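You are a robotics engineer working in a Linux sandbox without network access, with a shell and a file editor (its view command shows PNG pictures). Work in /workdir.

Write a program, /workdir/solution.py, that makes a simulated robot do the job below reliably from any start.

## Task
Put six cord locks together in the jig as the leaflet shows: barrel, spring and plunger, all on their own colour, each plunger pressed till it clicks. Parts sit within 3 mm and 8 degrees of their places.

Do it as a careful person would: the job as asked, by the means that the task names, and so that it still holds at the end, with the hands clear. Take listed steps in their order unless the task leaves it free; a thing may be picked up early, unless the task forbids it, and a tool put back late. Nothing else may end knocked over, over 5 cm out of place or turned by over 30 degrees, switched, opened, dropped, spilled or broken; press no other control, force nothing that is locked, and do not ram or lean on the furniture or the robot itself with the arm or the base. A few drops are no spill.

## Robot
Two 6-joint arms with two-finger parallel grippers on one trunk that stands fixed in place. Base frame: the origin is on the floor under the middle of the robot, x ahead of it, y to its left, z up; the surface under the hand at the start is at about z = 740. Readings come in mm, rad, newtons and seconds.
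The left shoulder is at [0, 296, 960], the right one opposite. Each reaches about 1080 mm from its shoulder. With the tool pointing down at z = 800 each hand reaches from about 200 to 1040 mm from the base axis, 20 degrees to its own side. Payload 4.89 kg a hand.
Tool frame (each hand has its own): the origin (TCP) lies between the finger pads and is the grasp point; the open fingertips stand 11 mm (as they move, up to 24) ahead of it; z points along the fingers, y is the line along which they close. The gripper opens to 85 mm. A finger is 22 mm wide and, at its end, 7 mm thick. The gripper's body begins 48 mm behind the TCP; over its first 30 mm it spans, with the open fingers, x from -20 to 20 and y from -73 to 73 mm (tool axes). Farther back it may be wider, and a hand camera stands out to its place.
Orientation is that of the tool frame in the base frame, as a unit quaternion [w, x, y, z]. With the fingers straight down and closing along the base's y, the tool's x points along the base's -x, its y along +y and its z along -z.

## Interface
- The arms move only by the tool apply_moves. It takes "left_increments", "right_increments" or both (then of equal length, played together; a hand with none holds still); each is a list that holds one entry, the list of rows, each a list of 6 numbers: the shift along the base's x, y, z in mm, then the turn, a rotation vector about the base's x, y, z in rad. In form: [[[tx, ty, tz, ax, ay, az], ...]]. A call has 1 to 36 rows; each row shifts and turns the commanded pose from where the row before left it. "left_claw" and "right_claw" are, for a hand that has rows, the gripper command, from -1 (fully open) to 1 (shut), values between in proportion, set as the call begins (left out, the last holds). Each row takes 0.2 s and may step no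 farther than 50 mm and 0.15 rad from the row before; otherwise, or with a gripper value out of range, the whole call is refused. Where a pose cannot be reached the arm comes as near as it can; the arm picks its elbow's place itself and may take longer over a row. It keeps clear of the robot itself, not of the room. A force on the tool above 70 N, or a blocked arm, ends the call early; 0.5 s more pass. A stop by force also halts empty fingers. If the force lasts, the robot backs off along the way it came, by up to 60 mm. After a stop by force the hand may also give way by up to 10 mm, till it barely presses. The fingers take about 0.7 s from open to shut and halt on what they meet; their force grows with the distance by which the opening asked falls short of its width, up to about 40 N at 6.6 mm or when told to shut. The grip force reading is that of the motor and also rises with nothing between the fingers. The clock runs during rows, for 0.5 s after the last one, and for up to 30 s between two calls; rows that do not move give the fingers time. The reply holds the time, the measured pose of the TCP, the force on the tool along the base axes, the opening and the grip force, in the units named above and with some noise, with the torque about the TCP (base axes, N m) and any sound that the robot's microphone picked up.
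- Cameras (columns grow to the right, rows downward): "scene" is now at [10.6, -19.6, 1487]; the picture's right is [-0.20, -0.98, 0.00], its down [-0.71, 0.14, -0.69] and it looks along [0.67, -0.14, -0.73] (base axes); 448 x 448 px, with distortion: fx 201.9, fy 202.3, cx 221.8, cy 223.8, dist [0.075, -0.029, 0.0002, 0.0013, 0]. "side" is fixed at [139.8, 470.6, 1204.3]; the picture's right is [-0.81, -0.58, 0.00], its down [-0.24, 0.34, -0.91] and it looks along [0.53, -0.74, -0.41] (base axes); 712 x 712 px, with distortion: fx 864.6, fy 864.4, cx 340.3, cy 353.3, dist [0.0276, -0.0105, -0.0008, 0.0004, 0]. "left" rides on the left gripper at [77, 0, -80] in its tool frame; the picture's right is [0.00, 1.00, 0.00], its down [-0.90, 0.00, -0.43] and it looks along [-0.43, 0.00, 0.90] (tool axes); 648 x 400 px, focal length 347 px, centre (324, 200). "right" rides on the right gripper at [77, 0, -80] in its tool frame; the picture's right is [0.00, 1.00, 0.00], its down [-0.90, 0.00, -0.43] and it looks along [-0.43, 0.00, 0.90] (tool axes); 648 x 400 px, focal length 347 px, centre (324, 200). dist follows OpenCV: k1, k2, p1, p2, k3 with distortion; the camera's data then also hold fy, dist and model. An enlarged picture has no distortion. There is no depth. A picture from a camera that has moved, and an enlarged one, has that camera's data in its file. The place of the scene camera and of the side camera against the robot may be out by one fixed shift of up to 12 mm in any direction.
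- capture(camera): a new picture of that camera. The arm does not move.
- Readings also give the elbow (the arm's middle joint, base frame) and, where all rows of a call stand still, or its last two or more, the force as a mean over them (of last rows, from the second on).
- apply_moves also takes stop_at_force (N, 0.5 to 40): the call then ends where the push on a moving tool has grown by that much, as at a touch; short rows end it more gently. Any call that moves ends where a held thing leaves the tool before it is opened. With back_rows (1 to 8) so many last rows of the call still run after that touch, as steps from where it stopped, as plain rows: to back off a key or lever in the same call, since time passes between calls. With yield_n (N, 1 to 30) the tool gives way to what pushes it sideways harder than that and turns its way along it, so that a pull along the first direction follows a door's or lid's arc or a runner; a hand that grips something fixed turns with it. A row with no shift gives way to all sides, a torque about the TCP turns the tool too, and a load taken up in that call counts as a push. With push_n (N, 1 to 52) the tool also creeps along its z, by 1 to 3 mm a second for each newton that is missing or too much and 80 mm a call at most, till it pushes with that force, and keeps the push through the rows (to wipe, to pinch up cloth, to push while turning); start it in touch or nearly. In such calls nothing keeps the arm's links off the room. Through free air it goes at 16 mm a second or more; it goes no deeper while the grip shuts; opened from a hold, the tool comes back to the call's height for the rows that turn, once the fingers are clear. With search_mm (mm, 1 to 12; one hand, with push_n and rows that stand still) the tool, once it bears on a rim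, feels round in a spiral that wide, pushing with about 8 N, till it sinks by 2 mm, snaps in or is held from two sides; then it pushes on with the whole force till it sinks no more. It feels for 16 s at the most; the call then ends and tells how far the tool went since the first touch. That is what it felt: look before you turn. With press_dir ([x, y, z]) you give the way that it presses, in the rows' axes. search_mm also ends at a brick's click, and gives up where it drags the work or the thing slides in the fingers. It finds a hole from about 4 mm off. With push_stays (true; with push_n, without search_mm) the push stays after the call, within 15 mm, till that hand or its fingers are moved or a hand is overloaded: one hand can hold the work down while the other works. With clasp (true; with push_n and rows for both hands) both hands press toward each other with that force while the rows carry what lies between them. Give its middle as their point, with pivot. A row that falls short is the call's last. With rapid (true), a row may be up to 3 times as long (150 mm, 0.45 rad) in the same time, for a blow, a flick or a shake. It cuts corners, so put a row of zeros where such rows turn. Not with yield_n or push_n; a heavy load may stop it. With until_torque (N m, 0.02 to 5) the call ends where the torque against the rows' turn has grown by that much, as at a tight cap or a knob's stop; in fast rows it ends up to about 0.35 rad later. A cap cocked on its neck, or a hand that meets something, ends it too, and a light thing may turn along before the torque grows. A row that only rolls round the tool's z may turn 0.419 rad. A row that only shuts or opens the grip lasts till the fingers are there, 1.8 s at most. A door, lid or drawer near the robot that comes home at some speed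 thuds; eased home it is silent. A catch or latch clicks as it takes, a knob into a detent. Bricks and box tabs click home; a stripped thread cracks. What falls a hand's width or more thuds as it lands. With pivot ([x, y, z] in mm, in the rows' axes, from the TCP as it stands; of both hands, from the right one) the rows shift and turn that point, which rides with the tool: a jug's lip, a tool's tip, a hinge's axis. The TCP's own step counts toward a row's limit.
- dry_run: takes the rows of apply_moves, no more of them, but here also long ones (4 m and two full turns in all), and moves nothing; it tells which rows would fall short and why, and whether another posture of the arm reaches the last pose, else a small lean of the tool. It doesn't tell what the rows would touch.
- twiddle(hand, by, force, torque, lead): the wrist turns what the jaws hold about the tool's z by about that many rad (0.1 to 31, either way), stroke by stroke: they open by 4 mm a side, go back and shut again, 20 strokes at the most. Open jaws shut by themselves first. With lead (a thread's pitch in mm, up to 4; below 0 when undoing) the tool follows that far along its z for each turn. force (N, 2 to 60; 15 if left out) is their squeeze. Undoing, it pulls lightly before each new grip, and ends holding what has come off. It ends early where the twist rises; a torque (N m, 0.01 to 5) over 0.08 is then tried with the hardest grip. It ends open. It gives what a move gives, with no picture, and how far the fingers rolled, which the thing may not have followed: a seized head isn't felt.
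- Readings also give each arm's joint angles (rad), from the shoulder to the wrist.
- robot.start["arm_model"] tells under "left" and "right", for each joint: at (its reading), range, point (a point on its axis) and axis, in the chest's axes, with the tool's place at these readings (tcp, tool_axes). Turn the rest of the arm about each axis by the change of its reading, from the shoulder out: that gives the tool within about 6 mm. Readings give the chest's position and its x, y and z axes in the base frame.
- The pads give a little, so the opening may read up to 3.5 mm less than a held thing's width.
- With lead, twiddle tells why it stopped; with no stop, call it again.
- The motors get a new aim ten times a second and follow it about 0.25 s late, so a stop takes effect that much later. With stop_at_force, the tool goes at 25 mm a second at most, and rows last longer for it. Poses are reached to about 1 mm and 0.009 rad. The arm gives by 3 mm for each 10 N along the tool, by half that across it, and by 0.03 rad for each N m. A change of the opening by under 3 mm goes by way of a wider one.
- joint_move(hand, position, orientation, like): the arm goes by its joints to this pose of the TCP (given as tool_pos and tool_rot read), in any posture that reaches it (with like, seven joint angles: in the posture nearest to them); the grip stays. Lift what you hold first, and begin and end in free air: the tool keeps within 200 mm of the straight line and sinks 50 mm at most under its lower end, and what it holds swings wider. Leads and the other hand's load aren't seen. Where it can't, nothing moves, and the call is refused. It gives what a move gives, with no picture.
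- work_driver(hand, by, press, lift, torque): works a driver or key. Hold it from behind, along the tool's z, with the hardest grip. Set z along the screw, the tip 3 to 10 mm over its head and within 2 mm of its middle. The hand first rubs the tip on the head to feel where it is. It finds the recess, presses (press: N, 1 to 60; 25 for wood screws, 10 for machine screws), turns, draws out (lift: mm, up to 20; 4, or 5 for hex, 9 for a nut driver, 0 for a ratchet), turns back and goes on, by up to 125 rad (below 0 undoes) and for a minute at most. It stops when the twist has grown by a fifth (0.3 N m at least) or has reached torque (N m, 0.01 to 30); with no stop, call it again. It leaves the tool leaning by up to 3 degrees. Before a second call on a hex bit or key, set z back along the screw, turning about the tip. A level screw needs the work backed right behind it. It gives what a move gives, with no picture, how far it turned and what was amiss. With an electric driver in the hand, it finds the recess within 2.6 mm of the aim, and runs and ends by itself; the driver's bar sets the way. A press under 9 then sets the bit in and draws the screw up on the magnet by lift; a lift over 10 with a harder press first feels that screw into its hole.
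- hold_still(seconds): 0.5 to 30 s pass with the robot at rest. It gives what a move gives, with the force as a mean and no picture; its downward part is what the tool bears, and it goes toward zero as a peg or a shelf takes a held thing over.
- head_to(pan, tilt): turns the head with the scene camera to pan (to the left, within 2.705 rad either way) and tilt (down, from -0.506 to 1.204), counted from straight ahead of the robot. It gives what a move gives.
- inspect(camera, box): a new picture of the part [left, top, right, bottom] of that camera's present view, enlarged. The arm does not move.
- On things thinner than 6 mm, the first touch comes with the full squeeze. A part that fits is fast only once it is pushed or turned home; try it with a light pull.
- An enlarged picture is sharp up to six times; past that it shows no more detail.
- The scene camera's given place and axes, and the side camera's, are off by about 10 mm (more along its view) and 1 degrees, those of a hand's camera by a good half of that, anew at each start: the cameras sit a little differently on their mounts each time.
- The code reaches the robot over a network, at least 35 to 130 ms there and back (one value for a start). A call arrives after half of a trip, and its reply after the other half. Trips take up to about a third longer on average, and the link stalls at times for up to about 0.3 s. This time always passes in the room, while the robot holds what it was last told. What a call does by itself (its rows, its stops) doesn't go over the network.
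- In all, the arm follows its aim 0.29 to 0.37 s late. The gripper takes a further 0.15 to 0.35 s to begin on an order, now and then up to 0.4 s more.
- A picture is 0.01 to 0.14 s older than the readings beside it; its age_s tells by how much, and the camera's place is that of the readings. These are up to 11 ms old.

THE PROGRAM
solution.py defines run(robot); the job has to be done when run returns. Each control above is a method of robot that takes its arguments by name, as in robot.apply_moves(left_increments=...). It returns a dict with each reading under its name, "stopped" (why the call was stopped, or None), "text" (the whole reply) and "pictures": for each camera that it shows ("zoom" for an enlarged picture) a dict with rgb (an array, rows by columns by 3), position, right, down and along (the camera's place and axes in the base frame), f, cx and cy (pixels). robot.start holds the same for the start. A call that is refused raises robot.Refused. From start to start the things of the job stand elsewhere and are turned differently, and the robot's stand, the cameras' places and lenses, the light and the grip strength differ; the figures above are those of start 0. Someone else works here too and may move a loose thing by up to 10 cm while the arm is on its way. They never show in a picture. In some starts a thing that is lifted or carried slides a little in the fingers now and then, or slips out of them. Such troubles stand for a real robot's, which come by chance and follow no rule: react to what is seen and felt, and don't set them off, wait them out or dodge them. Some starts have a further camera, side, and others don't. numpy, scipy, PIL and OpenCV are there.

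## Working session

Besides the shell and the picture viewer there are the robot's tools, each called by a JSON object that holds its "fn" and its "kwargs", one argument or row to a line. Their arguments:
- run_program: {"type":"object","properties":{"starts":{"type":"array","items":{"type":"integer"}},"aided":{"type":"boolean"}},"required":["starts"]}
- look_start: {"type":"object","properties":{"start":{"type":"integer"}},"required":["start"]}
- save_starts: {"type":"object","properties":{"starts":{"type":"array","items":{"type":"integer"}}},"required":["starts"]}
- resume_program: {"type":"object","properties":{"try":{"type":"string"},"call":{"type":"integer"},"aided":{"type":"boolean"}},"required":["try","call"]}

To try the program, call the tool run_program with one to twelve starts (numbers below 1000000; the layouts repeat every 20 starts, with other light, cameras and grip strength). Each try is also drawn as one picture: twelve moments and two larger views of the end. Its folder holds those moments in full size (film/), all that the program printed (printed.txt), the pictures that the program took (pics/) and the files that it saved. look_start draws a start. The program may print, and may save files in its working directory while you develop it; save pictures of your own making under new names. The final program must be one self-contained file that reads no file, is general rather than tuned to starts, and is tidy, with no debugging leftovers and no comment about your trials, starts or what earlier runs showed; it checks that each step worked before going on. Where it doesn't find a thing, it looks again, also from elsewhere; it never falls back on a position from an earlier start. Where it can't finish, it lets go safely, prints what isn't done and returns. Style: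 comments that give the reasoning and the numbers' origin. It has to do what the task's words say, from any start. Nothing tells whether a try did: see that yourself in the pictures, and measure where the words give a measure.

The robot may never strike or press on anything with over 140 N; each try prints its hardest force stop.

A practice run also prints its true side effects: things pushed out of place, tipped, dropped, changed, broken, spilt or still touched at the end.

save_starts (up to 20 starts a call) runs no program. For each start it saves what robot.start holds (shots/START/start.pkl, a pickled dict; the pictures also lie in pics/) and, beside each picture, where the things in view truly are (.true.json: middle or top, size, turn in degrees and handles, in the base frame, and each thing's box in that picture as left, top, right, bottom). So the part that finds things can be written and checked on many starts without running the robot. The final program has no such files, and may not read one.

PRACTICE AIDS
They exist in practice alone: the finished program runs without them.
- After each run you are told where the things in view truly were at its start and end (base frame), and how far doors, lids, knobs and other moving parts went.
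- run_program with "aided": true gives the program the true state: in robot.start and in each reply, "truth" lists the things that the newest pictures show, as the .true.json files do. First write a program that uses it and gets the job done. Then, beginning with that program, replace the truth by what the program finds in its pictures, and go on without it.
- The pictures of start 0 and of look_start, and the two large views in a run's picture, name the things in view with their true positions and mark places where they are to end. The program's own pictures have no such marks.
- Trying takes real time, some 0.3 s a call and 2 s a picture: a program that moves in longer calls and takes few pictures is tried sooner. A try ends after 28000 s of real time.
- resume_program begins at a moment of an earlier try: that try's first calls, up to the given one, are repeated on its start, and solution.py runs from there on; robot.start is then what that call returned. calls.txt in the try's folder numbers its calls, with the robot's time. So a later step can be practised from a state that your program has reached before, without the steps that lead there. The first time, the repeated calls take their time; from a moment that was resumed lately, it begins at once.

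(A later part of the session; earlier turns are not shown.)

```bash
cd /workdir; ls; wc -l src/*
```

```text
core.py
pics
runs
shots
solution.py
src
start0
tmp
tools
  124 src/10_base.py
  239 src/20_hand.py
  141 src/30_jig.py
  266 src/40_parts.py
  130 src/50_bench.py
  178 src/60_plan.py
  344 src/70_job.py
 1422 total
```

```bash
cd /workdir; cat src/10_base.py src/20_hand.py
```

```text
"""Put six cord locks together in the jig: all barrels, then all springs, then all plungers.

The right hand does the work and its camera does the looking. Lengths are in mm, angles in rad,
forces in N. A pose is a 4 x 4 matrix in the base frame. Sizes of the jig, the parts and the
gripper come from the robot's description or were measured in rectified close-up pictures.
"""
from collections import Counter
from dataclasses import dataclass
from functools import cache
from itertools import product

import cv2
import numpy as np
from scipy.ndimage import distance_transform_edt, map_coordinates
from scipy.spatial.transform import Rotation

DEG = np.pi / 180
UP = np.array([0.0, 0.0, 1.0])
NOMINAL_TABLE = 740.0  # from the robot's description; the calibration measures the true height

# The jig's own frame lies on the table under its middle: x away from the robot, y along the labels.
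JIG_HALF = (52.0, 78.0)
JIG_TOP = 16.0
POCKET_FLOOR = 6.0
POCKET_ROWS = (-26.0, 26.0)
POCKET_COLUMNS = (-52.0, 0.0, 52.0)
LABEL_HALF = (6.25, 21.1)


class Stuck(Exception):
    """The job cannot go on."""


# ---------------------------------------------------------------------------------------- geometry

def unit(vectors):
    return vectors / np.linalg.norm(vectors, axis=-1, keepdims=True)


def pose_of(position=(0, 0, 0), turn=(0, 0, 0)):
    """The pose at a position, turned by a rotation vector."""
    pose = np.eye(4)
    pose[:3, :3] = Rotation.from_rotvec(turn).as_matrix()
    pose[:3, 3] = position
    return pose


def flat_pose(x, y, z, yaw):
    return pose_of((x, y, z), yaw * UP)


def yaw_of(pose):
    return np.arctan2(pose[1, 0], pose[0, 0])


def to_world(pose, points):
    return np.asarray(points, float) @ pose[:3, :3].T + pose[:3, 3]


def to_local(pose, points):
    return (np.asarray(points, float) - pose[:3, 3]) @ pose[:3, :3]


def shifted(pose, shift):
    return pose_of(shift) @ pose


def step_between(start, end):
    """Shift and rotation vector, in the base's axes, that lead from one pose to the other."""
    turn = Rotation.from_matrix(end[:3, :3] @ start[:3, :3].T).as_rotvec()
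    return np.r_[end[:3, 3] - start[:3, 3], turn]


def tool_pose(position, yaw, lean=(0, 0)):
    """Fingers down, the camera on the side opposite to `yaw`, then leant about a level axis."""
    return pose_of(position, (*lean, 0)) @ flat_pose(0, 0, 0, yaw) @ np.diag([-1.0, 1, -1, 1])


def yaw_and_lean(pose):
    """The inverse of tool_pose."""
    axis = np.cross(-UP, pose[:3, 2])
    lean = axis / np.sinc(np.arccos(np.clip(-pose[2, 2], -1, 1)) / np.pi)
    upright = pose_of(turn=-lean) @ pose
    return np.arctan2(-upright[1, 0], -upright[0, 0]), lean[:2]


def wrapped(angle, period=2 * np.pi):
    return (angle + period / 2) % period - period / 2


def lattice(xs, ys, zs):
    return np.stack(np.meshgrid(xs, ys, zs, indexing="ij"), -1).reshape(-1, 3)


def within(reach, step):
    """Values from -reach to reach."""
    return np.arange(-reach, reach + step / 2, step)


def rectangle_edges(half, spacing, corner):
    """Points along a level rectangle, leaving out its corners, and their outward normals."""
    points, normals = [], []
    for axis, side in product((0, 1), (-1, 1)):
        reach = half[1 - axis] - corner
        for along in np.linspace(-reach, reach, int(2 * reach / spacing) + 2):
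            point, normal = np.zeros(3), np.zeros(3)
            point[axis], point[1 - axis], normal[axis] = side * half[axis], along, side
            points.append(point)
            normals.append(normal)
    return np.array(points), np.array(normals)


def robust_fit(misfit, spread, softnesses):
    """The changes, each expected within its `spread`, that bring `misfit(changes)` nearest zero.

    One Gauss-Newton step is made for each softness; errors well above it count as outliers.
    """
    changes = np.zeros(len(spread))
    for softness in softnesses:
        errors = misfit(changes * spread)
        slopes = np.array([misfit((changes + nudge) * spread) - errors for nudge in np.eye(len(spread)) / 100]) * 100
        weighted = slopes / (softness ** 2 + errors ** 2)
        changes -= np.linalg.solve(weighted @ slopes.T + np.eye(len(spread)), weighted @ errors + changes)
    return changes * spread
# ------------------------------------------------------------------------------ cameras and the arm

# The hand camera's nominal place in the tool frame: (77, 0, -80), pitched 25.5 degrees inward.
CAMERA = pose_of((77, 0, -80), (0, -25.5 * DEG, 0)) @ flat_pose(0, 0, 0, 90 * DEG)
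FOCAL, FRAME = 347.1, np.array([648, 400])
OPEN = 85.0


def tip_depth(opening):
    """How far the fingertips stand ahead of the TCP; measured by touching a table with them."""
    return float(np.interp(opening, (0, 20, 30, 43, 61, 85), (24.2, 24.2, 23.6, 22, 18.8, 11)))


def finger_boxes(opening):
    """Pads, fingers and knuckles as (low corner, high corner) in the tool frame, on the +y side."""
    y, z = opening / 2, tip_depth(opening)
    return [((-11, y, z - 38), (11, y + 7, z)),
            ((-11, y + 7, z - 38), (11, y + 14, z - 5)),
            ((-14, y, z - 52), (14, y + 22, z - 36)),
            ((-20, 0, -78), (20, 52 + opening / 4, z - 52))]


@cache
def hand_points(opening):
    """Points that fill the gripper and its camera, in the tool frame; closest at the fingertips."""
    boxes = finger_boxes(opening) + [((-55, 0, -125), (100, 25, -78))]
    half = np.vstack([list(product(*(np.linspace(a, b, int((b - a) / spacing) + 2) for a, b in zip(*box))))
                      for box, spacing in zip(boxes, (3.7, 7.5, 12, 16, 26))])
    return np.vstack([half, half * (1, -1, 1)])


class Picture:
    """A picture without distortion and the pose of its camera."""

    def __init__(self, shot):
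        self.rgb = shot["rgb"]
        self.focal = shot["f"]
        self.centre = np.array([shot["cx"], shot["cy"]]) - 0.5  # counted from the first pixel's middle
        left, _, right = np.linalg.svd(np.column_stack([shot[k] for k in ("right", "down", "along")]))
        self.nominal = pose_of(shot["position"])
        self.nominal[:3, :3] = left @ right
        self.pose = self.nominal
        self.hidden = np.zeros(self.rgb.shape[:2], bool)
        self.balance = np.ones(3)

    @property
    def eye(self):
        return self.pose[:3, 3]

    def remount(self, error):
        """Allow for the camera sitting off its nominal place by a shift and a rotation vector."""
        self.pose = self.nominal @ pose_of(error[:3], error[3:])

    def pixels(self, points):
        local = to_local(self.pose, points)
        return local[..., :2] / np.maximum(local[..., 2:], 1) * self.focal + self.centre

    def on_level(self, pixels, z):
        """Where the rays through these pixels meet the level plane at height z."""
        flat = (np.asarray(pixels, float) - self.centre) / self.focal
        rays = flat @ self.pose[:3, :2].T + self.pose[:3, 2]
        return self.eye + rays * (z - self.eye[2]) / rays[..., 2:]

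    def scale(self, point):
        """Pixels for each mm at a point."""
        return self.focal / to_local(self.pose, point)[2]

    def sample(self, image, points):
        """An image of this picture's size, read at a 2-D array of points; NaN where it is unseen."""
        where = self.pixels(points).astype(np.float32)
        known = image.astype(np.float32)
        known[self.hidden] = np.nan
        return cv2.remap(known, where, None, cv2.INTER_LINEAR, borderValue=(np.nan,) * 3)

    def hide(self, points, margin):
        """Mark what a convex body covers, and `margin` mm round it, as unseen."""
        if to_local(self.pose, points)[:, 2].min() > 10:
            outline = cv2.convexHull(self.pixels(points).round().astype(np.int32))
            mask = cv2.fillConvexPoly(np.zeros(self.hidden.shape, np.uint8), outline, 1)
            cv2.polylines(mask, [outline], True, 1, int(2 * margin * self.scale(points.mean(0))) + 3)
            self.hidden |= mask > 0

    def hide_fingers(self, tool, opening):
        for (low, high), side in product(finger_boxes(opening), (-1, 1)):
            self.hide(to_world(tool, np.array(list(product(*zip(low, high)))) * (1, side, 1)), 0.7)

    def channels(self):
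        """Red, green and blue, balanced, as shares of the picture's usual brightness."""
        rgb = cv2.GaussianBlur((self.rgb * self.balance).astype(np.float32), (0, 0), 0.7) + 6  # 6: the grain
        return (rgb / np.median(rgb.max(2)[~self.hidden])).transpose(2, 0, 1)


class Linkage:
    """Where the right arm's joints lie for a pose of the tool, in the posture that it starts in."""

    def __init__(self, start):
        model = start["arm_model"]["right"]
        base, _, _, elbow, wrist, knuckle, flange = np.array(model["point"]) + start["chest position"]
        across, outward, along = model["axis"][1], -np.array(model["axis"][5]), model["tool_axes"][2]
        tcp = np.add(model["tcp"], start["chest position"])
        self.base = base
        self.upper_arm = np.linalg.norm(np.cross(elbow - base, across))
        self.forearm = np.linalg.norm(wrist - elbow)
        self.wrist_offset = np.linalg.norm(knuckle - wrist)
        self.tool_offset = (knuckle - base) @ across
        self.wrist_length = abs((flange - knuckle) @ outward)
        self.tool_length = (tcp - knuckle) @ along
        self.roll_limit = model["range"][6][1] - 0.1

    def solve(self, tool):
        """The last joint's angle and the links as (end, end, radius); None if out of reach."""
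        along = tool[:3, 2]
        hub = tool[:3, 3] - self.tool_length * along
        x, y, _ = hub - self.base
        if np.hypot(x, y) < self.tool_offset + 90:
            return None
        pan = np.arctan2(y, x) - np.arcsin(self.tool_offset / np.hypot(x, y))
        across = np.array([-np.sin(pan), np.cos(pan), 0])
        outward = unit(np.cross(along, across))
        knuckle = hub - self.wrist_length * outward
        wrist = knuckle - self.wrist_offset * across
        shoulder = self.base + ((wrist - self.base) @ across) * across
        span = np.linalg.norm(wrist - shoulder)
        # Nearly stretched or folded, the arm moves badly: keep 12 mm and about 10 degrees away.
        if not 190 < span < self.upper_arm + self.forearm - 12:
            return None
        line = (wrist - shoulder) / span
        reach = (span ** 2 + self.upper_arm ** 2 - self.forearm ** 2) / (2 * span)
        elbow = shoulder + reach * line + np.sqrt(self.upper_arm ** 2 - reach ** 2) * np.cross(line, across)
        roll = np.arctan2(-tool[:3, 0] @ np.cross(outward, along), -tool[:3, 0] @ outward)
        # The housings are those of a UR5e: 40 mm in radius, 55 at the elbow, 20 mm past each joint.
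        links = [(elbow + 20 * across, elbow + 140 * across, 58), (elbow, wrist, 42),
                 (wrist - 20 * across, knuckle, 42), (knuckle - 20 * outward, hub, 42),
                 (hub - 20 * along, tool[:3, 3] - 118 * along, 43)]
        return (roll, links) if abs(roll) < self.roll_limit else None

    def path(self, start, end):
        """Poses from start to end, one for each row; the hand never rolls through its end stop."""
        (yaw0, lean0), (yaw1, lean1) = yaw_and_lean(start), yaw_and_lean(end)
        turn = wrapped(yaw1 - yaw0)
        ends = self.solve(start), self.solve(end)
        if None not in ends:
            roll = ends[1][0] - ends[0][0]
            turn = roll + wrapped(turn - roll)
        shift = end[:3, 3] - start[:3, 3]
        # 35 mm and 0.13 rad for each row keep within the controller's 50 mm and 0.15 rad.
        rows = max(np.linalg.norm(shift) / 35, (abs(turn) + np.linalg.norm(lean1 - lean0)) / 0.13)
        return [tool_pose(start[:3, 3] + t * shift, yaw0 + t * turn, lean0 + t * (lean1 - lean0))
                for t in np.linspace(0, 1, int(rows) + 2)[1:]]


class Hand:
    """The right hand. Each move starts from the measured pose, which takes out the joints' play."""

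    def __init__(self, robot):
        self.robot = robot
        self.reply = robot.start
        self.linkage = Linkage(robot.start)
        self.mount_error = np.zeros(6)
        self.balance = np.ones(3)
        self.heard = ""

    @property
    def pose(self):
        w, x, y, z = self.reply["right_tool_rot"]
        return pose_of(self.reply["right_tool_pos"], Rotation.from_quat([x, y, z, w]).as_rotvec())

    @property
    def opening(self):
        return self.reply["right_width"]

    @property
    def force(self):
        return np.array(self.reply["right_force"])

    def send(self, rows, **options):
        """Play rows, 36 to a call. Tells whether they all ran without a stop."""
        rows = np.array(rows, float).tolist()
        for first in range(0, len(rows), 36):
            self.reply = self.robot.apply_moves(right_increments=[rows[first:first + 36]], **options)
            self.heard += str(self.reply.get("heard", ""))
            if self.reply["stopped"]:
                return False
        return True

    def follow(self, *legs, rest=0, **options):
        """Go along paths, with a still row between them so that no corner is cut."""
        rows, last = [], self.pose
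        for leg in legs:
            rows += [step_between(a, b) for a, b in zip([last] + leg, leg)] + [np.zeros(6)]
            last = leg[-1]
        return self.send(rows[:-1] + [np.zeros(6)] * rest, **options)

    def move(self, goal, **options):
        return self.follow(self.linkage.path(self.pose, goal), **options)

    def settle(self, position, tolerance):
        """Trim the position. The arm moves in steps of 1 mm, so a close fit takes several tries."""
        for _ in range(12):
            error = position - self.pose[:3, 3]
            if np.all(abs(error) < (tolerance, tolerance, tolerance + 0.4)):
                break
            self.send([np.r_[np.clip(0.7 * error, -20, 20), 0, 0, 0]])

    def feel(self, shift, force, step):
        """Creep by a shift, `step` mm to a row. Tells whether a push of `force` stopped it."""
        count = int(np.linalg.norm(shift) / step) + 1
        return not self.send([np.r_[shift, 0, 0, 0] / count] * count, stop_at_force=force)

    def set_opening(self, width):
        """The command is linear in the opening: 1 is shut, 0 is 42 mm, -1 is fully open."""
        self.send([np.zeros(6)], right_claw=float(np.clip(1 - width / 41.8, -1, 1)))

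    def picture(self, point=None, span=None):
        """A picture from the hand at rest; with a point, enlarged to `span` mm high round it."""
        if point is None:
            shot = self.robot.capture(camera="right")["pictures"]["right"]
        else:
            local = to_local(self.pose @ CAMERA @ pose_of(*np.split(self.mount_error, 2)), point)
            half = FRAME / 2 * np.clip(span * FOCAL / local[2] / FRAME[1], 1 / 6, 1)
            middle = np.clip(FRAME / 2 + FOCAL * local[:2] / local[2], half, FRAME - half)
            box = np.r_[middle - half, middle + half].round().astype(int).tolist()
            shot = self.robot.inspect(camera="right", box=box)["pictures"]["zoom"]
        picture = Picture(shot)
        # The picture's axes are finer than the tool's quaternion, but its position strays by about
        # 1 mm from the tool's readings, by which the hand is steered; so that is taken from them.
        tool = picture.nominal @ np.linalg.inv(CAMERA)
        tool[:3, 3] = self.pose[:3, 3]
        picture.nominal = tool @ CAMERA
        picture.balance = self.balance
        picture.remount(self.mount_error)
        picture.hide_fingers(tool, self.opening)
        return picture


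def viewing_pose(turned, point, distance, across=0):
    """The tool, turned as given, placed to show a point clear of the fingers, `across` pixels aside."""
    seen = to_world(turned @ CAMERA, distance * unit(np.array([across, -50, FOCAL])))
    return shifted(turned, point - seen)
```

```bash
cd /workdir; cat src/30_jig.py
```

```text
# ------------------------------------------------------------------- the jig and the camera's mount

def level_grid(frame, x_range, y_range, z, cell):
    """Base-frame points of a level grid in a frame; the rows run along its x."""
    x, y = np.meshgrid(np.arange(*x_range, cell), np.arange(*y_range, cell), indexing="ij")
    return to_world(frame, np.stack([x, y, np.full_like(x, z)], -1))


def match_pattern(sample, pattern, frame, reach, yaws, cell):
    """Slide and turn a level pattern near a frame. Gives the best correlation and its pose.

    `sample(points)` tells what is seen at points, `pattern(x, y)` what is expected within 100 mm
    of the pattern's middle. Both give NaN where they have nothing to say.
    """
    span = (-reach - 100, reach + 100 + cell / 2)
    seen = sample(level_grid(frame, span, span, 0, cell))
    known = np.isfinite(seen).astype(np.float32)
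    seen = np.nan_to_num(seen)
    near = level_grid(np.eye(4), (-100, 100 + cell / 2), (-100, 100 + cell / 2), 0, cell)
    best = (0.0, frame)
    for yaw in yaws:
        expected = pattern(*to_local(flat_pose(0, 0, 0, yaw), near)[..., :2].transpose(2, 0, 1))
        used = np.isfinite(expected).astype(np.float32)
        expected = np.nan_to_num(expected).astype(np.float32)
        n, a, b, aa, bb, ab = (cv2.matchTemplate(u, v, cv2.TM_CCORR).astype(float) for u, v in (
            (known, used), (seen, used), (known, expected),
            (seen ** 2, used), (known, expected ** 2), (seen, expected)))
        spread = np.sqrt(np.maximum((n * aa - a * a) * (n * bb - b * b), 0)) + 1e-3 * n * n + 1
        score = np.where(n > 0.6 * used.sum(), (n * ab - a * b) / spread * np.sqrt(abs(n) / used.sum()), 0)
        row, column = np.unravel_index(score.argmax(), score.shape)
        if score[row, column] > best[0]:
            best = (score[row, column], frame @ flat_pose(row * cell - reach, column * cell - reach, 0, yaw))
    return best


def jig_pattern(x, y):
    """The jig's top in the darkest colour channel: a pale plate, dark pockets and labels, wood."""
    column = y - 52 * np.clip(np.round(y / 52), -1, 1)
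    pocket = np.hypot(abs(x) - POCKET_ROWS[1], np.maximum(abs(column) - 4, 0)) < 11
    sticker = (abs(x) < LABEL_HALF[0]) & (abs(column) < LABEL_HALF[1])
    plate = (abs(x) < JIG_HALF[0]) & (abs(y) < JIG_HALF[1])
    around = (abs(x) < JIG_HALF[0] + 14) & (abs(y) < JIG_HALF[1] + 6)
    return np.where(around, plate & ~pocket & ~sticker, np.nan)


def match_jig(picture, jig, reach, yaws, cell):
    """Look for the jig near a guess of its pose. Gives (correlation, pose)."""
    score, top = match_pattern(lambda points: picture.sample(picture.rgb.min(2), points), jig_pattern,
                               shifted(jig, JIG_TOP * UP), reach, yaws, cell)
    return score, shifted(top, -JIG_TOP * UP)


def find_edges(picture, image, pixels, normals, reach):
    """Where an image falls most steeply along each normal, within `reach` pixels, and by how much."""
    steps = np.arange(-np.ceil(reach) - 2, np.ceil(reach) + 2.1, 0.5)
    line = (pixels[:, None] + steps[:, None] * normals[:, None])[..., ::-1].transpose(2, 0, 1)
    known = np.where(picture.hidden, np.nan, image.astype(np.float32))
    profile = map_coordinates(known, line, order=1, cval=np.nan)
    fall = profile[:, :-6] - profile[:, 6:]  # over 3 pixels, the width of a blurred edge
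    peak = np.nan_to_num(fall, nan=-np.inf).argmax(1).clip(2, fall.shape[1] - 3)
    before, at, after = (fall[np.arange(len(fall)), peak + k] for k in (-2, 0, 2))
    offset = steps[peak + 3] + np.clip((after - before) / (2 * np.maximum(2 * at - before - after, 1e-6)), -1, 1)
    found = np.isfinite(offset) & (at >= np.maximum(before, after))
    return pixels + np.nan_to_num(offset)[:, None] * normals, np.where(found, at, 0)


def jig_edges(picture, jig, reach):
    """The labels' edges and the plate's skyline in a picture: (jig points, pixels, normals)."""
    rim, outward = rectangle_edges(JIG_HALF, 5, 3)
    skyline = np.sum((to_local(jig, picture.eye) - rim) * outward, 1) < -15  # no side face shows there
    sticker, normals = rectangle_edges(LABEL_HALF, 2, 3)
    points = np.vstack([rim[skyline]] + [sticker + (0, y, 0) for y in POCKET_COLUMNS]) + JIG_TOP * UP
    darker = np.vstack([outward[skyline]] + [-normals] * 3)
    pixels = picture.pixels(to_world(jig, points))
    tangent = picture.pixels(to_world(jig, points + np.cross(UP, darker))) - pixels
    normals = unit(tangent[:, ::-1] * (1, -1))
    normals *= np.sign(np.sum(normals * (picture.pixels(to_world(jig, points + darker)) - pixels), 1))[:, None]
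    found, fall = find_edges(picture, picture.rgb.min(2), pixels, normals, reach * picture.scale(jig[:3, 3]))
    clear = fall > 0.4 * np.percentile(fall, 80)
    return points[clear], found[clear], normals[clear]


def solve_mount(pictures, jig):
    """The camera's mount error and the jig's pose from several views. Also the misfit, in pixels.

    A mount error turns with the hand while the jig stays, so views at several yaws and tilts
    tell the two apart.
    """
    matches = [(picture, *match_jig(picture, jig, 20, np.arange(-4, 4.1) * DEG, 1.0)) for picture in pictures]
    sightings = [(picture, jig_edges(picture, seen, 2.0)) for picture, score, seen in matches if score > 0.5]
    if len(sightings) < len(pictures):
        return np.zeros(6), jig, np.inf

    def misfit(changes):
        errors = []
        for view, (points, found, normals) in sightings:
            view.remount(changes[:6])
            errors.append(np.sum((view.pixels(to_world(jig @ flat_pose(*changes[6:]), points)) - found) * normals, 1))
        return np.concatenate(errors)

    spread = np.array([6, 6, 6, DEG, DEG, DEG, 20, 20, 10, 4 * DEG])  # the mount is off by 6 mm, 1 degree
    for _ in range(2):
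        changes = robust_fit(misfit, spread, np.geomspace(8, 0.4, 12))
        typical = np.median(abs(misfit(changes)))
        sightings = [(view, jig_edges(view, jig @ flat_pose(*changes[6:]), 1.0)) for view, _ in sightings]
    return changes[:6], jig @ flat_pose(*changes[6:]), typical


def spot_jig(robot):
    """The jig's pose to within 40 mm, from the head camera; the head turns until it shows."""
    ahead = flat_pose(600, -100, NOMINAL_TABLE, 0)
    for pan in (None, -0.4, 0.0, 0.4):
        if pan is not None:
            robot.head_to(pan=pan, tilt=0.9)
        shot = robot.inspect(camera="scene", box=[74, 74, 374, 374])["pictures"]["zoom"]
        score, jig = match_jig(Picture(shot), ahead, 400, np.arange(-30, 31, 5) * DEG, 4.0)
        if score > 0.55:
            return jig
    raise Stuck("the jig is nowhere in view")


def calibrate(hand, jig):
    """Measure the hand camera's mount and colour cast on the jig. Gives its pose and a picture."""
    for distance in (210, 240, 190):
        hand.move(viewing_pose(tool_pose((0, 0, 0), 0), jig[:3, 3], distance + 100), rest=2)
        _, jig = match_jig(hand.picture(), jig, 80, np.arange(-8, 8.1, 2) * DEG, 2.0)
        middle, pictures = to_world(jig, JIG_TOP * UP), []
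        for yaw, tilt, across in ((-90, 15, 0), (-90, -15, 0), (90, -15, 0), (90, 15, 0),
                                  (0, -15, 0), (0, 10, 150), (0, 10, -150), (0, 15, 0)):
            turned = flat_pose(0, 0, 0, yaw * DEG) @ tool_pose((0, 0, 0), 0, (0, tilt * DEG))
            hand.move(viewing_pose(turned, middle, distance, across), rest=2)
            pictures.append(hand.picture(middle, 170))
        mount_error, measured, misfit = solve_mount(pictures, jig)
        if misfit < 0.6:
            picture = pictures[-1]
            bare = to_world(measured, list(product((-45, -11, 11, 45), (-72, -26, 26, 72), [JIG_TOP])))
            plate = np.nanmedian(picture.sample(picture.rgb, bare[None])[0], 0)
            hand.mount_error, hand.balance = mount_error, plate.mean() / plate
            picture.balance = hand.balance
            return measured, picture
    raise Stuck("the jig could not be measured")
```

```bash
cd /workdir; cat src/40_parts.py
```

```text
# ------------------------------------------------------------------------- the parts and their poses

def oval(length, width, z):
    """Points round a level oval with flat sides; it is a circle if length and width are equal."""
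    angles = (np.arange(32) + 0.5) * np.pi / 16
    x = np.cos(angles) * width / 2 + np.sign(np.cos(angles)) * (length - width) / 2
    return np.c_[x, np.sin(angles) * width / 2, np.full(32, z)]


class Shape:
    """Oval slabs (length, width, bottom, top, chamfer) about a part's middle; z is up in the lock."""

    def __init__(self, name, *slabs, grip, seated):
        self.name, self.slabs = name, slabs
        self.grip = grip  # how far down the fingertips best reach
        self.seated = seated  # the height of its middle over the table when it is in its place
        self.length, self.width, _, self.top, _ = slabs[-1]
        self.hulls = [np.vstack([oval(length - 2 * inset, width - 2 * inset, z) for inset, z in (
            (chamfer, bottom), (0, bottom + chamfer), (0, top - chamfer), (chamfer, top))])
            for length, width, bottom, top, chamfer in slabs]
        self.points = np.vstack(self.hulls)


BARREL = Shape("barrel", (28, 20, -18, 18, 1.0), grip=15, seated=24)
SPRING = Shape("spring", (9.4, 9.4, -10, 10, 0.3), grip=8, seated=18)
PLUNGER = Shape("plunger", (21, 13, -14, 8, 1.0), (25, 17, 6, 14, 1.0), grip=9, seated=43)
STEPS = (BARREL, SPRING, PLUNGER)
RIM = BARREL.seated + BARREL.top
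COLOURS = ("red", "blue", "black")

# The middle of the spring's wire: a right-handed helix of seven turns, the outer two closed.
COIL = np.array([(4.25 * np.cos(2 * np.pi * turn), 4.25 * np.sin(2 * np.pi * turn),
                  np.interp(turn, (-3.5, -2.5, 2.5, 3.5), (-9.55, -8.85, 8.85, 9.55))) for turn in within(3.5, 1 / 24)])


@dataclass(eq=False)
class Part:
    shape: Shape
    colour: str
    pose: np.ndarray

    def __str__(self):
        return f"{self.colour} {self.shape.name}"

    @property
    def middle(self):
        return self.pose[:3, 3]

    @property
    def foot(self):
        return to_world(self.pose, self.shape.points)[:, 2].min()

    @property
    def tilt(self):
        return np.arccos(np.clip(self.pose[2, 2], -1, 1))

    def at(self, pose):
        return Part(self.shape, self.colour, pose)

    def distance(self, points):
        """How far points lie outside the part."""
        x, y, z = np.moveaxis(to_local(self.pose, points), -1, 0)
        return np.min([slab_distance(np.hypot(np.maximum(abs(x) - (length - width) / 2, 0), y) - width / 2,
                                     np.maximum(z - top, bottom - z))
                       for length, width, bottom, top, _ in self.shape.slabs], 0)

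    def gap(self, other):
        """About how far apart two parts are; below zero where they overlap."""
        return min(a.distance(np.vstack([b.middle, to_world(b.pose, b.shape.points)])).min()
                   for a, b in ((self, other), (other, self)))

    def outline(self, picture):
        """Points of the part, in its own frame, that form its outline; the outline's normals."""
        seen = [picture.pixels(to_world(self.pose, hull)).astype(np.float32) for hull in self.shape.hulls]
        corners = [cv2.convexHull(pixels, returnPoints=False)[:, 0] for pixels in seen]
        polygons = [pixels[order] for pixels, order in zip(seen, corners)]
        points, normals = [], []
        for hull, order, polygon in zip(self.shape.hulls, corners, polygons):
            sides = np.roll(polygon, -1, 0) - polygon
            run = np.r_[0, np.cumsum(np.linalg.norm(sides, axis=1))]
            for place in np.interp(np.linspace(0, run[-1], 72, endpoint=False), run, np.arange(len(run))):
                k, t = int(place), place % 1
                pixel = (polygon[k] + t * sides[k]).tolist()
                if all(other is polygon or cv2.pointPolygonTest(other, pixel, False) < 0 for other in polygons):
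                    points.append((1 - t) * hull[order[k]] + t * hull[order[(k + 1) % len(order)]])
                    normals.append(sides[k, ::-1] * (1, -1))
        return np.array(points), unit(np.array(normals))


def slab_distance(beside, above):
    """The distance to a prism, from the distances beyond its side and beyond its end."""
    return np.hypot(np.maximum(beside, 0), np.maximum(above, 0)) + np.minimum(np.maximum(beside, above), 0)


def disc(diameter):
    return cv2.getStructuringElement(cv2.MORPH_ELLIPSE, (2 * int(diameter / 2) + 1,) * 2)


def wires(picture, scale):
    """From 0 to 1, how much each pixel lies on a line as thin as a spring's wire, bluish or dark."""
    red, _, blue = picture.channels()
    thin = disc(max(1.8 * scale, 5))
    lines = np.maximum(cv2.morphologyEx(blue, cv2.MORPH_TOPHAT, thin), cv2.morphologyEx(red, cv2.MORPH_BLACKHAT, thin))
    return np.minimum(lines / 0.2, 1)


def likeness(picture, colour, scale):
    """From 0 to 1, how much each pixel looks like a part of this colour, at `scale` pixels a mm.

    Each ramp runs from the most that wood, trays and shadows show to the least that a part shows.
    """
    red, green, blue = channels = picture.channels()
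    if colour == "red":
        return np.interp(np.log(red / green), (0.4, 0.8), (0, 1))
    if colour == "blue":
        return np.interp(np.log(blue / red), (0.1, 0.5), (0, 1))
    if colour == "black":
        return np.interp(-np.log(channels.max(0)), (0.4, 1.0), (0, 1))
    # Closing fills a spring's coil, 8 mm wide inside; opening then removes single lines such as edges.
    lines = np.interp(wires(picture, scale), (0.3, 1), (0, 255)).astype(np.uint8)
    return cv2.morphologyEx(cv2.morphologyEx(lines, cv2.MORPH_CLOSE, disc(8.5 * scale)), cv2.MORPH_OPEN, disc(5 * scale)) / 255


def attitude(yaw, tilt):
    return flat_pose(0, 0, 0, yaw * DEG) @ pose_of(turn=(tilt * DEG, 0, 0))


def match_coil(pictures, middle, attitudes, shifts, rolls=16):
    """Try a spring in several attitudes at several shifts. Gives the best correlation and its pose."""
    def sharpened(image, scale):
        image = image.astype(np.float32)
        return cv2.GaussianBlur(image, (0, 0), 0.25 * scale) - cv2.GaussianBlur(image, (0, 0), 1.2 * scale)

    views = []
    for picture in pictures:
        scale = picture.scale(middle)
        steps = (picture.pixels(middle + shifts) - picture.pixels(middle)).round().astype(int)
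        views.append((picture, scale, sharpened(wires(picture, scale), scale) * ~picture.hidden,
                      steps.min(0), steps - steps.min(0), np.ptp(steps, axis=0)))
    best = (0.0, shifted(attitudes[0], middle))
    for turned, roll in product(attitudes, np.arange(rolls) * 2 * np.pi / rolls):
        score = 0
        for picture, scale, image, first, steps, span in views:
            line = picture.pixels(middle + to_world(turned @ flat_pose(0, 0, 0, roll), COIL))
            corner, size = np.floor(line.min(0) - 2 * scale), (np.ptp(line, axis=0) + 4 * scale).astype(int)
            drawn = cv2.polylines(np.zeros(size[::-1], np.uint8), [((line - corner) * 16).astype(np.int32)],
                                  False, 255, max(int(0.8 * scale), 1), cv2.LINE_AA, 4)
            window = cv2.warpAffine(image, np.c_[np.eye(2), -corner - first], (size + span).tolist())
            score += cv2.matchTemplate(window, sharpened(drawn, scale), cv2.TM_CCORR_NORMED)[steps[:, 1], steps[:, 0]]
        if score.max() / len(views) > best[0]:
            best = (score.max() / len(views), shifted(turned, middle + shifts[score.argmax()]))
    return best


def fit_outline(part, views, spread, reaches, axes=None):
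    """Move a part till its outline lies on the edges in some (picture, likeness) views.

    `spread` is how far it may be off along and about some axes (its own, if none are given), and
    `reaches` how far to look for the edges in each round. Gives the share of the unhidden outline
    that then lies on an edge, and the part's pose.
    """
    def moved(changes):
        shift, turn = changes.reshape(2, 3) @ (part.pose if axes is None else axes)[:3, :3].T
        return pose_of(part.middle + shift, turn) @ shifted(part.pose, -part.middle)

    def misfit(changes):
        pose = moved(changes)
        return np.concatenate([np.sum((picture.pixels(to_world(pose, points)) - found) * normals, 1) / scale
                               for picture, scale, points, found, normals in sightings])

    for reach in reaches:
        sightings, visible = [], 0
        for picture, image in views:
            points, normals = part.outline(picture)
            scale = picture.scale(part.middle)
            found, fall = find_edges(picture, image, picture.pixels(to_world(part.pose, points)),
                                     normals, reach * scale)
            visible += np.isfinite(picture.sample(image, to_world(part.pose, points)[None])).sum()
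            sightings.append((picture, scale, points[fall > 0.15], found[fall > 0.15], normals[fall > 0.15]))
        changes = robust_fit(misfit, np.array(spread), [reach / 2, reach / 4])
        agreeing = np.sum(abs(misfit(changes)) < 0.6)
        part = part.at(moved(changes))
    return agreeing / max(visible, 30), part.pose


def opening_shows(barrel, pictures):
    """How well the bore and the cord's holes, 11 mm from the open end, show where they should."""
    marks = [((0, 0, 18), (12.3, 0, 18), (0, 0, 1))] + [((0, y, 7), (0, y, -7), (0, y / 10, 0)) for y in (-10, 10)]
    total = 0.0
    for picture, (hole, solid, normal) in product(pictures, marks):
        if unit(to_local(barrel.pose, picture.eye) - hole) @ normal > 0.3:
            patch = np.array(list(product((-1, 0, 1), repeat=3))) * (1 - np.abs(normal))
            spots = to_world(barrel.pose, [hole + 2.5 * patch, solid + 0.5 * patch])
            inside, beside = np.log(picture.sample(picture.rgb.max(2), spots) + 6)
            total += np.nan_to_num(np.mean(abs(inside - np.median(beside))) - 0.15)
    return total


def recognise_spring(pictures, spot):
    """The spring near a spot, standing or lying; None if there is none."""
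    attitudes = [np.eye(4)] + [attitude(yaw, 90) for yaw in range(0, 180, 15)]
    _, pose = match_coil(pictures, spot, attitudes, lattice(within(7, 0.5), within(7, 0.5), np.arange(-9, 16, 0.7)), 8)
    # Lying, one end may be propped up on a rim.
    attitudes = [np.eye(4)] if pose[2, 2] > 0.5 else [
        attitude(yaw_of(pose) / DEG + yaw, tilt) for yaw, tilt in product(within(7.5, 2.5), (90, 75, 105))]
    score, pose = match_coil(pictures, pose[:3, 3], attitudes, lattice(*[within(1.2, 0.2)] * 3))
    return Part(SPRING, "steel", pose) if score > 0.34 else None  # print and screws stay under 0.3


def recognise_plastic(pictures, colour, spot):
    """The barrel or plunger of a colour near a spot, in any position; None if there is none."""
    views = [(picture, likeness(picture, colour, picture.scale(spot))) for picture in pictures]
    # Begin at the point that lies deepest in the coloured blobs of all views.
    offsets = lattice(within(16, 1), within(16, 1), np.arange(-12, 29))
    depth = np.exp(-np.sum((offsets / 40) ** 2, 1))
    for picture, image in views:
        smooth = cv2.GaussianBlur(image, (0, 0), 8 * picture.scale(spot))
        depth *= np.nan_to_num(picture.sample(smooth, (spot + offsets).reshape(33, -1, 3)).ravel())
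    fits = []
    for shape, tilt in ((BARREL, 0), (BARREL, 90), (PLUNGER, 0), (PLUNGER, 90), (PLUNGER, 180)):
        # Standing, a part can only be turned; lying, one end may be propped up as well.
        spread = (5, 5, 5, *np.array((10, 25, 2) if tilt == 90 else (0.1, 0.1, 25)) * DEG)
        for yaw in range(0, 360 if (shape, tilt) == (PLUNGER, 90) else 180, 45):
            guess = Part(shape, colour, shifted(attitude(yaw, tilt), spot + offsets[depth.argmax()]))
            fits.append((*fit_outline(guess, views, spread, (6, 4, 3, 1.5, 1.2)), shape))
    share, pose, shape = max(fits, key=lambda fit: fit[0])
    ends = [Part(shape, colour, pose @ attitude(0, flip)) for flip in ((0, 180) if shape is BARREL else (0,))]
    return max(ends, key=lambda part: opening_shows(part, pictures)) if share > 0.52 else None  # other things reach 0.4


def confirm(part, picture, tolerance):
    """A part, shifted level to fit a new picture; None unless it shows within `tolerance` mm."""
    if part.shape is SPRING:
        score, pose = match_coil([picture], part.middle, [shifted(part.pose, -part.middle)],
                                 lattice(within(4, 0.1), within(4, 0.1), 0))
    else:
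        view = picture, likeness(picture, part.colour, picture.scale(part.middle))
        score, pose = fit_outline(part, [view], (2, 2, 0.01, 1e-4, 1e-4, 1e-4), (3, 1.5, 1.2), np.eye(4))
    shows = score > (0.3 if part.shape is SPRING else 0.45)
    return part.at(pose) if shows and np.linalg.norm(pose[:3, 3] - part.middle) < tolerance else None


def slide(held, before, after):
    """How far a part, given in the tool's frame, has slid between two pictures from the hand.

    The directions of edges are compared, as they stay when the light or the background changes.
    """
    def edges(picture, shifts):
        tool = picture.nominal @ np.linalg.inv(CAMERA)
        scale = picture.scale(to_world(tool, held.middle))
        image = cv2.GaussianBlur(np.log(picture.rgb.astype(np.float32) + 12), (0, 0), 0.12 * scale)
        slope = (np.gradient(image, axis=0) + 1j * np.gradient(image, axis=1)) * scale
        doubled = np.sum(slope ** 2, 2) / (np.sum(abs(slope) ** 2, 2) + 0.16)  # 0.16 damps the grain
        image = np.dstack([doubled.real, doubled.imag])
        seen = picture.sample(image - cv2.GaussianBlur(image, (0, 0), scale), to_world(tool, face + shifts[:, None]))
        return unit(np.nan_to_num(seen).reshape(len(shifts), -1) + 1e-9)

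    shape = held.shape
    if shape is SPRING:
        face = held.middle + lattice(0, within(3.5, 0.5), within(12, 0.3))
    else:
        face = held.middle + lattice(within(15, 0.3), within(12, 0.6), -shape.top)
        face = face[held.distance(face) < 0.8]
    shifts = lattice(within(6, 0.25), 0, within(6, 0.5))
    match = edges(after, shifts) @ edges(before, np.zeros((1, 3)))[0]
    return np.linalg.norm(shifts[match.argmax()]) if match.max() > 0.25 else np.inf
```

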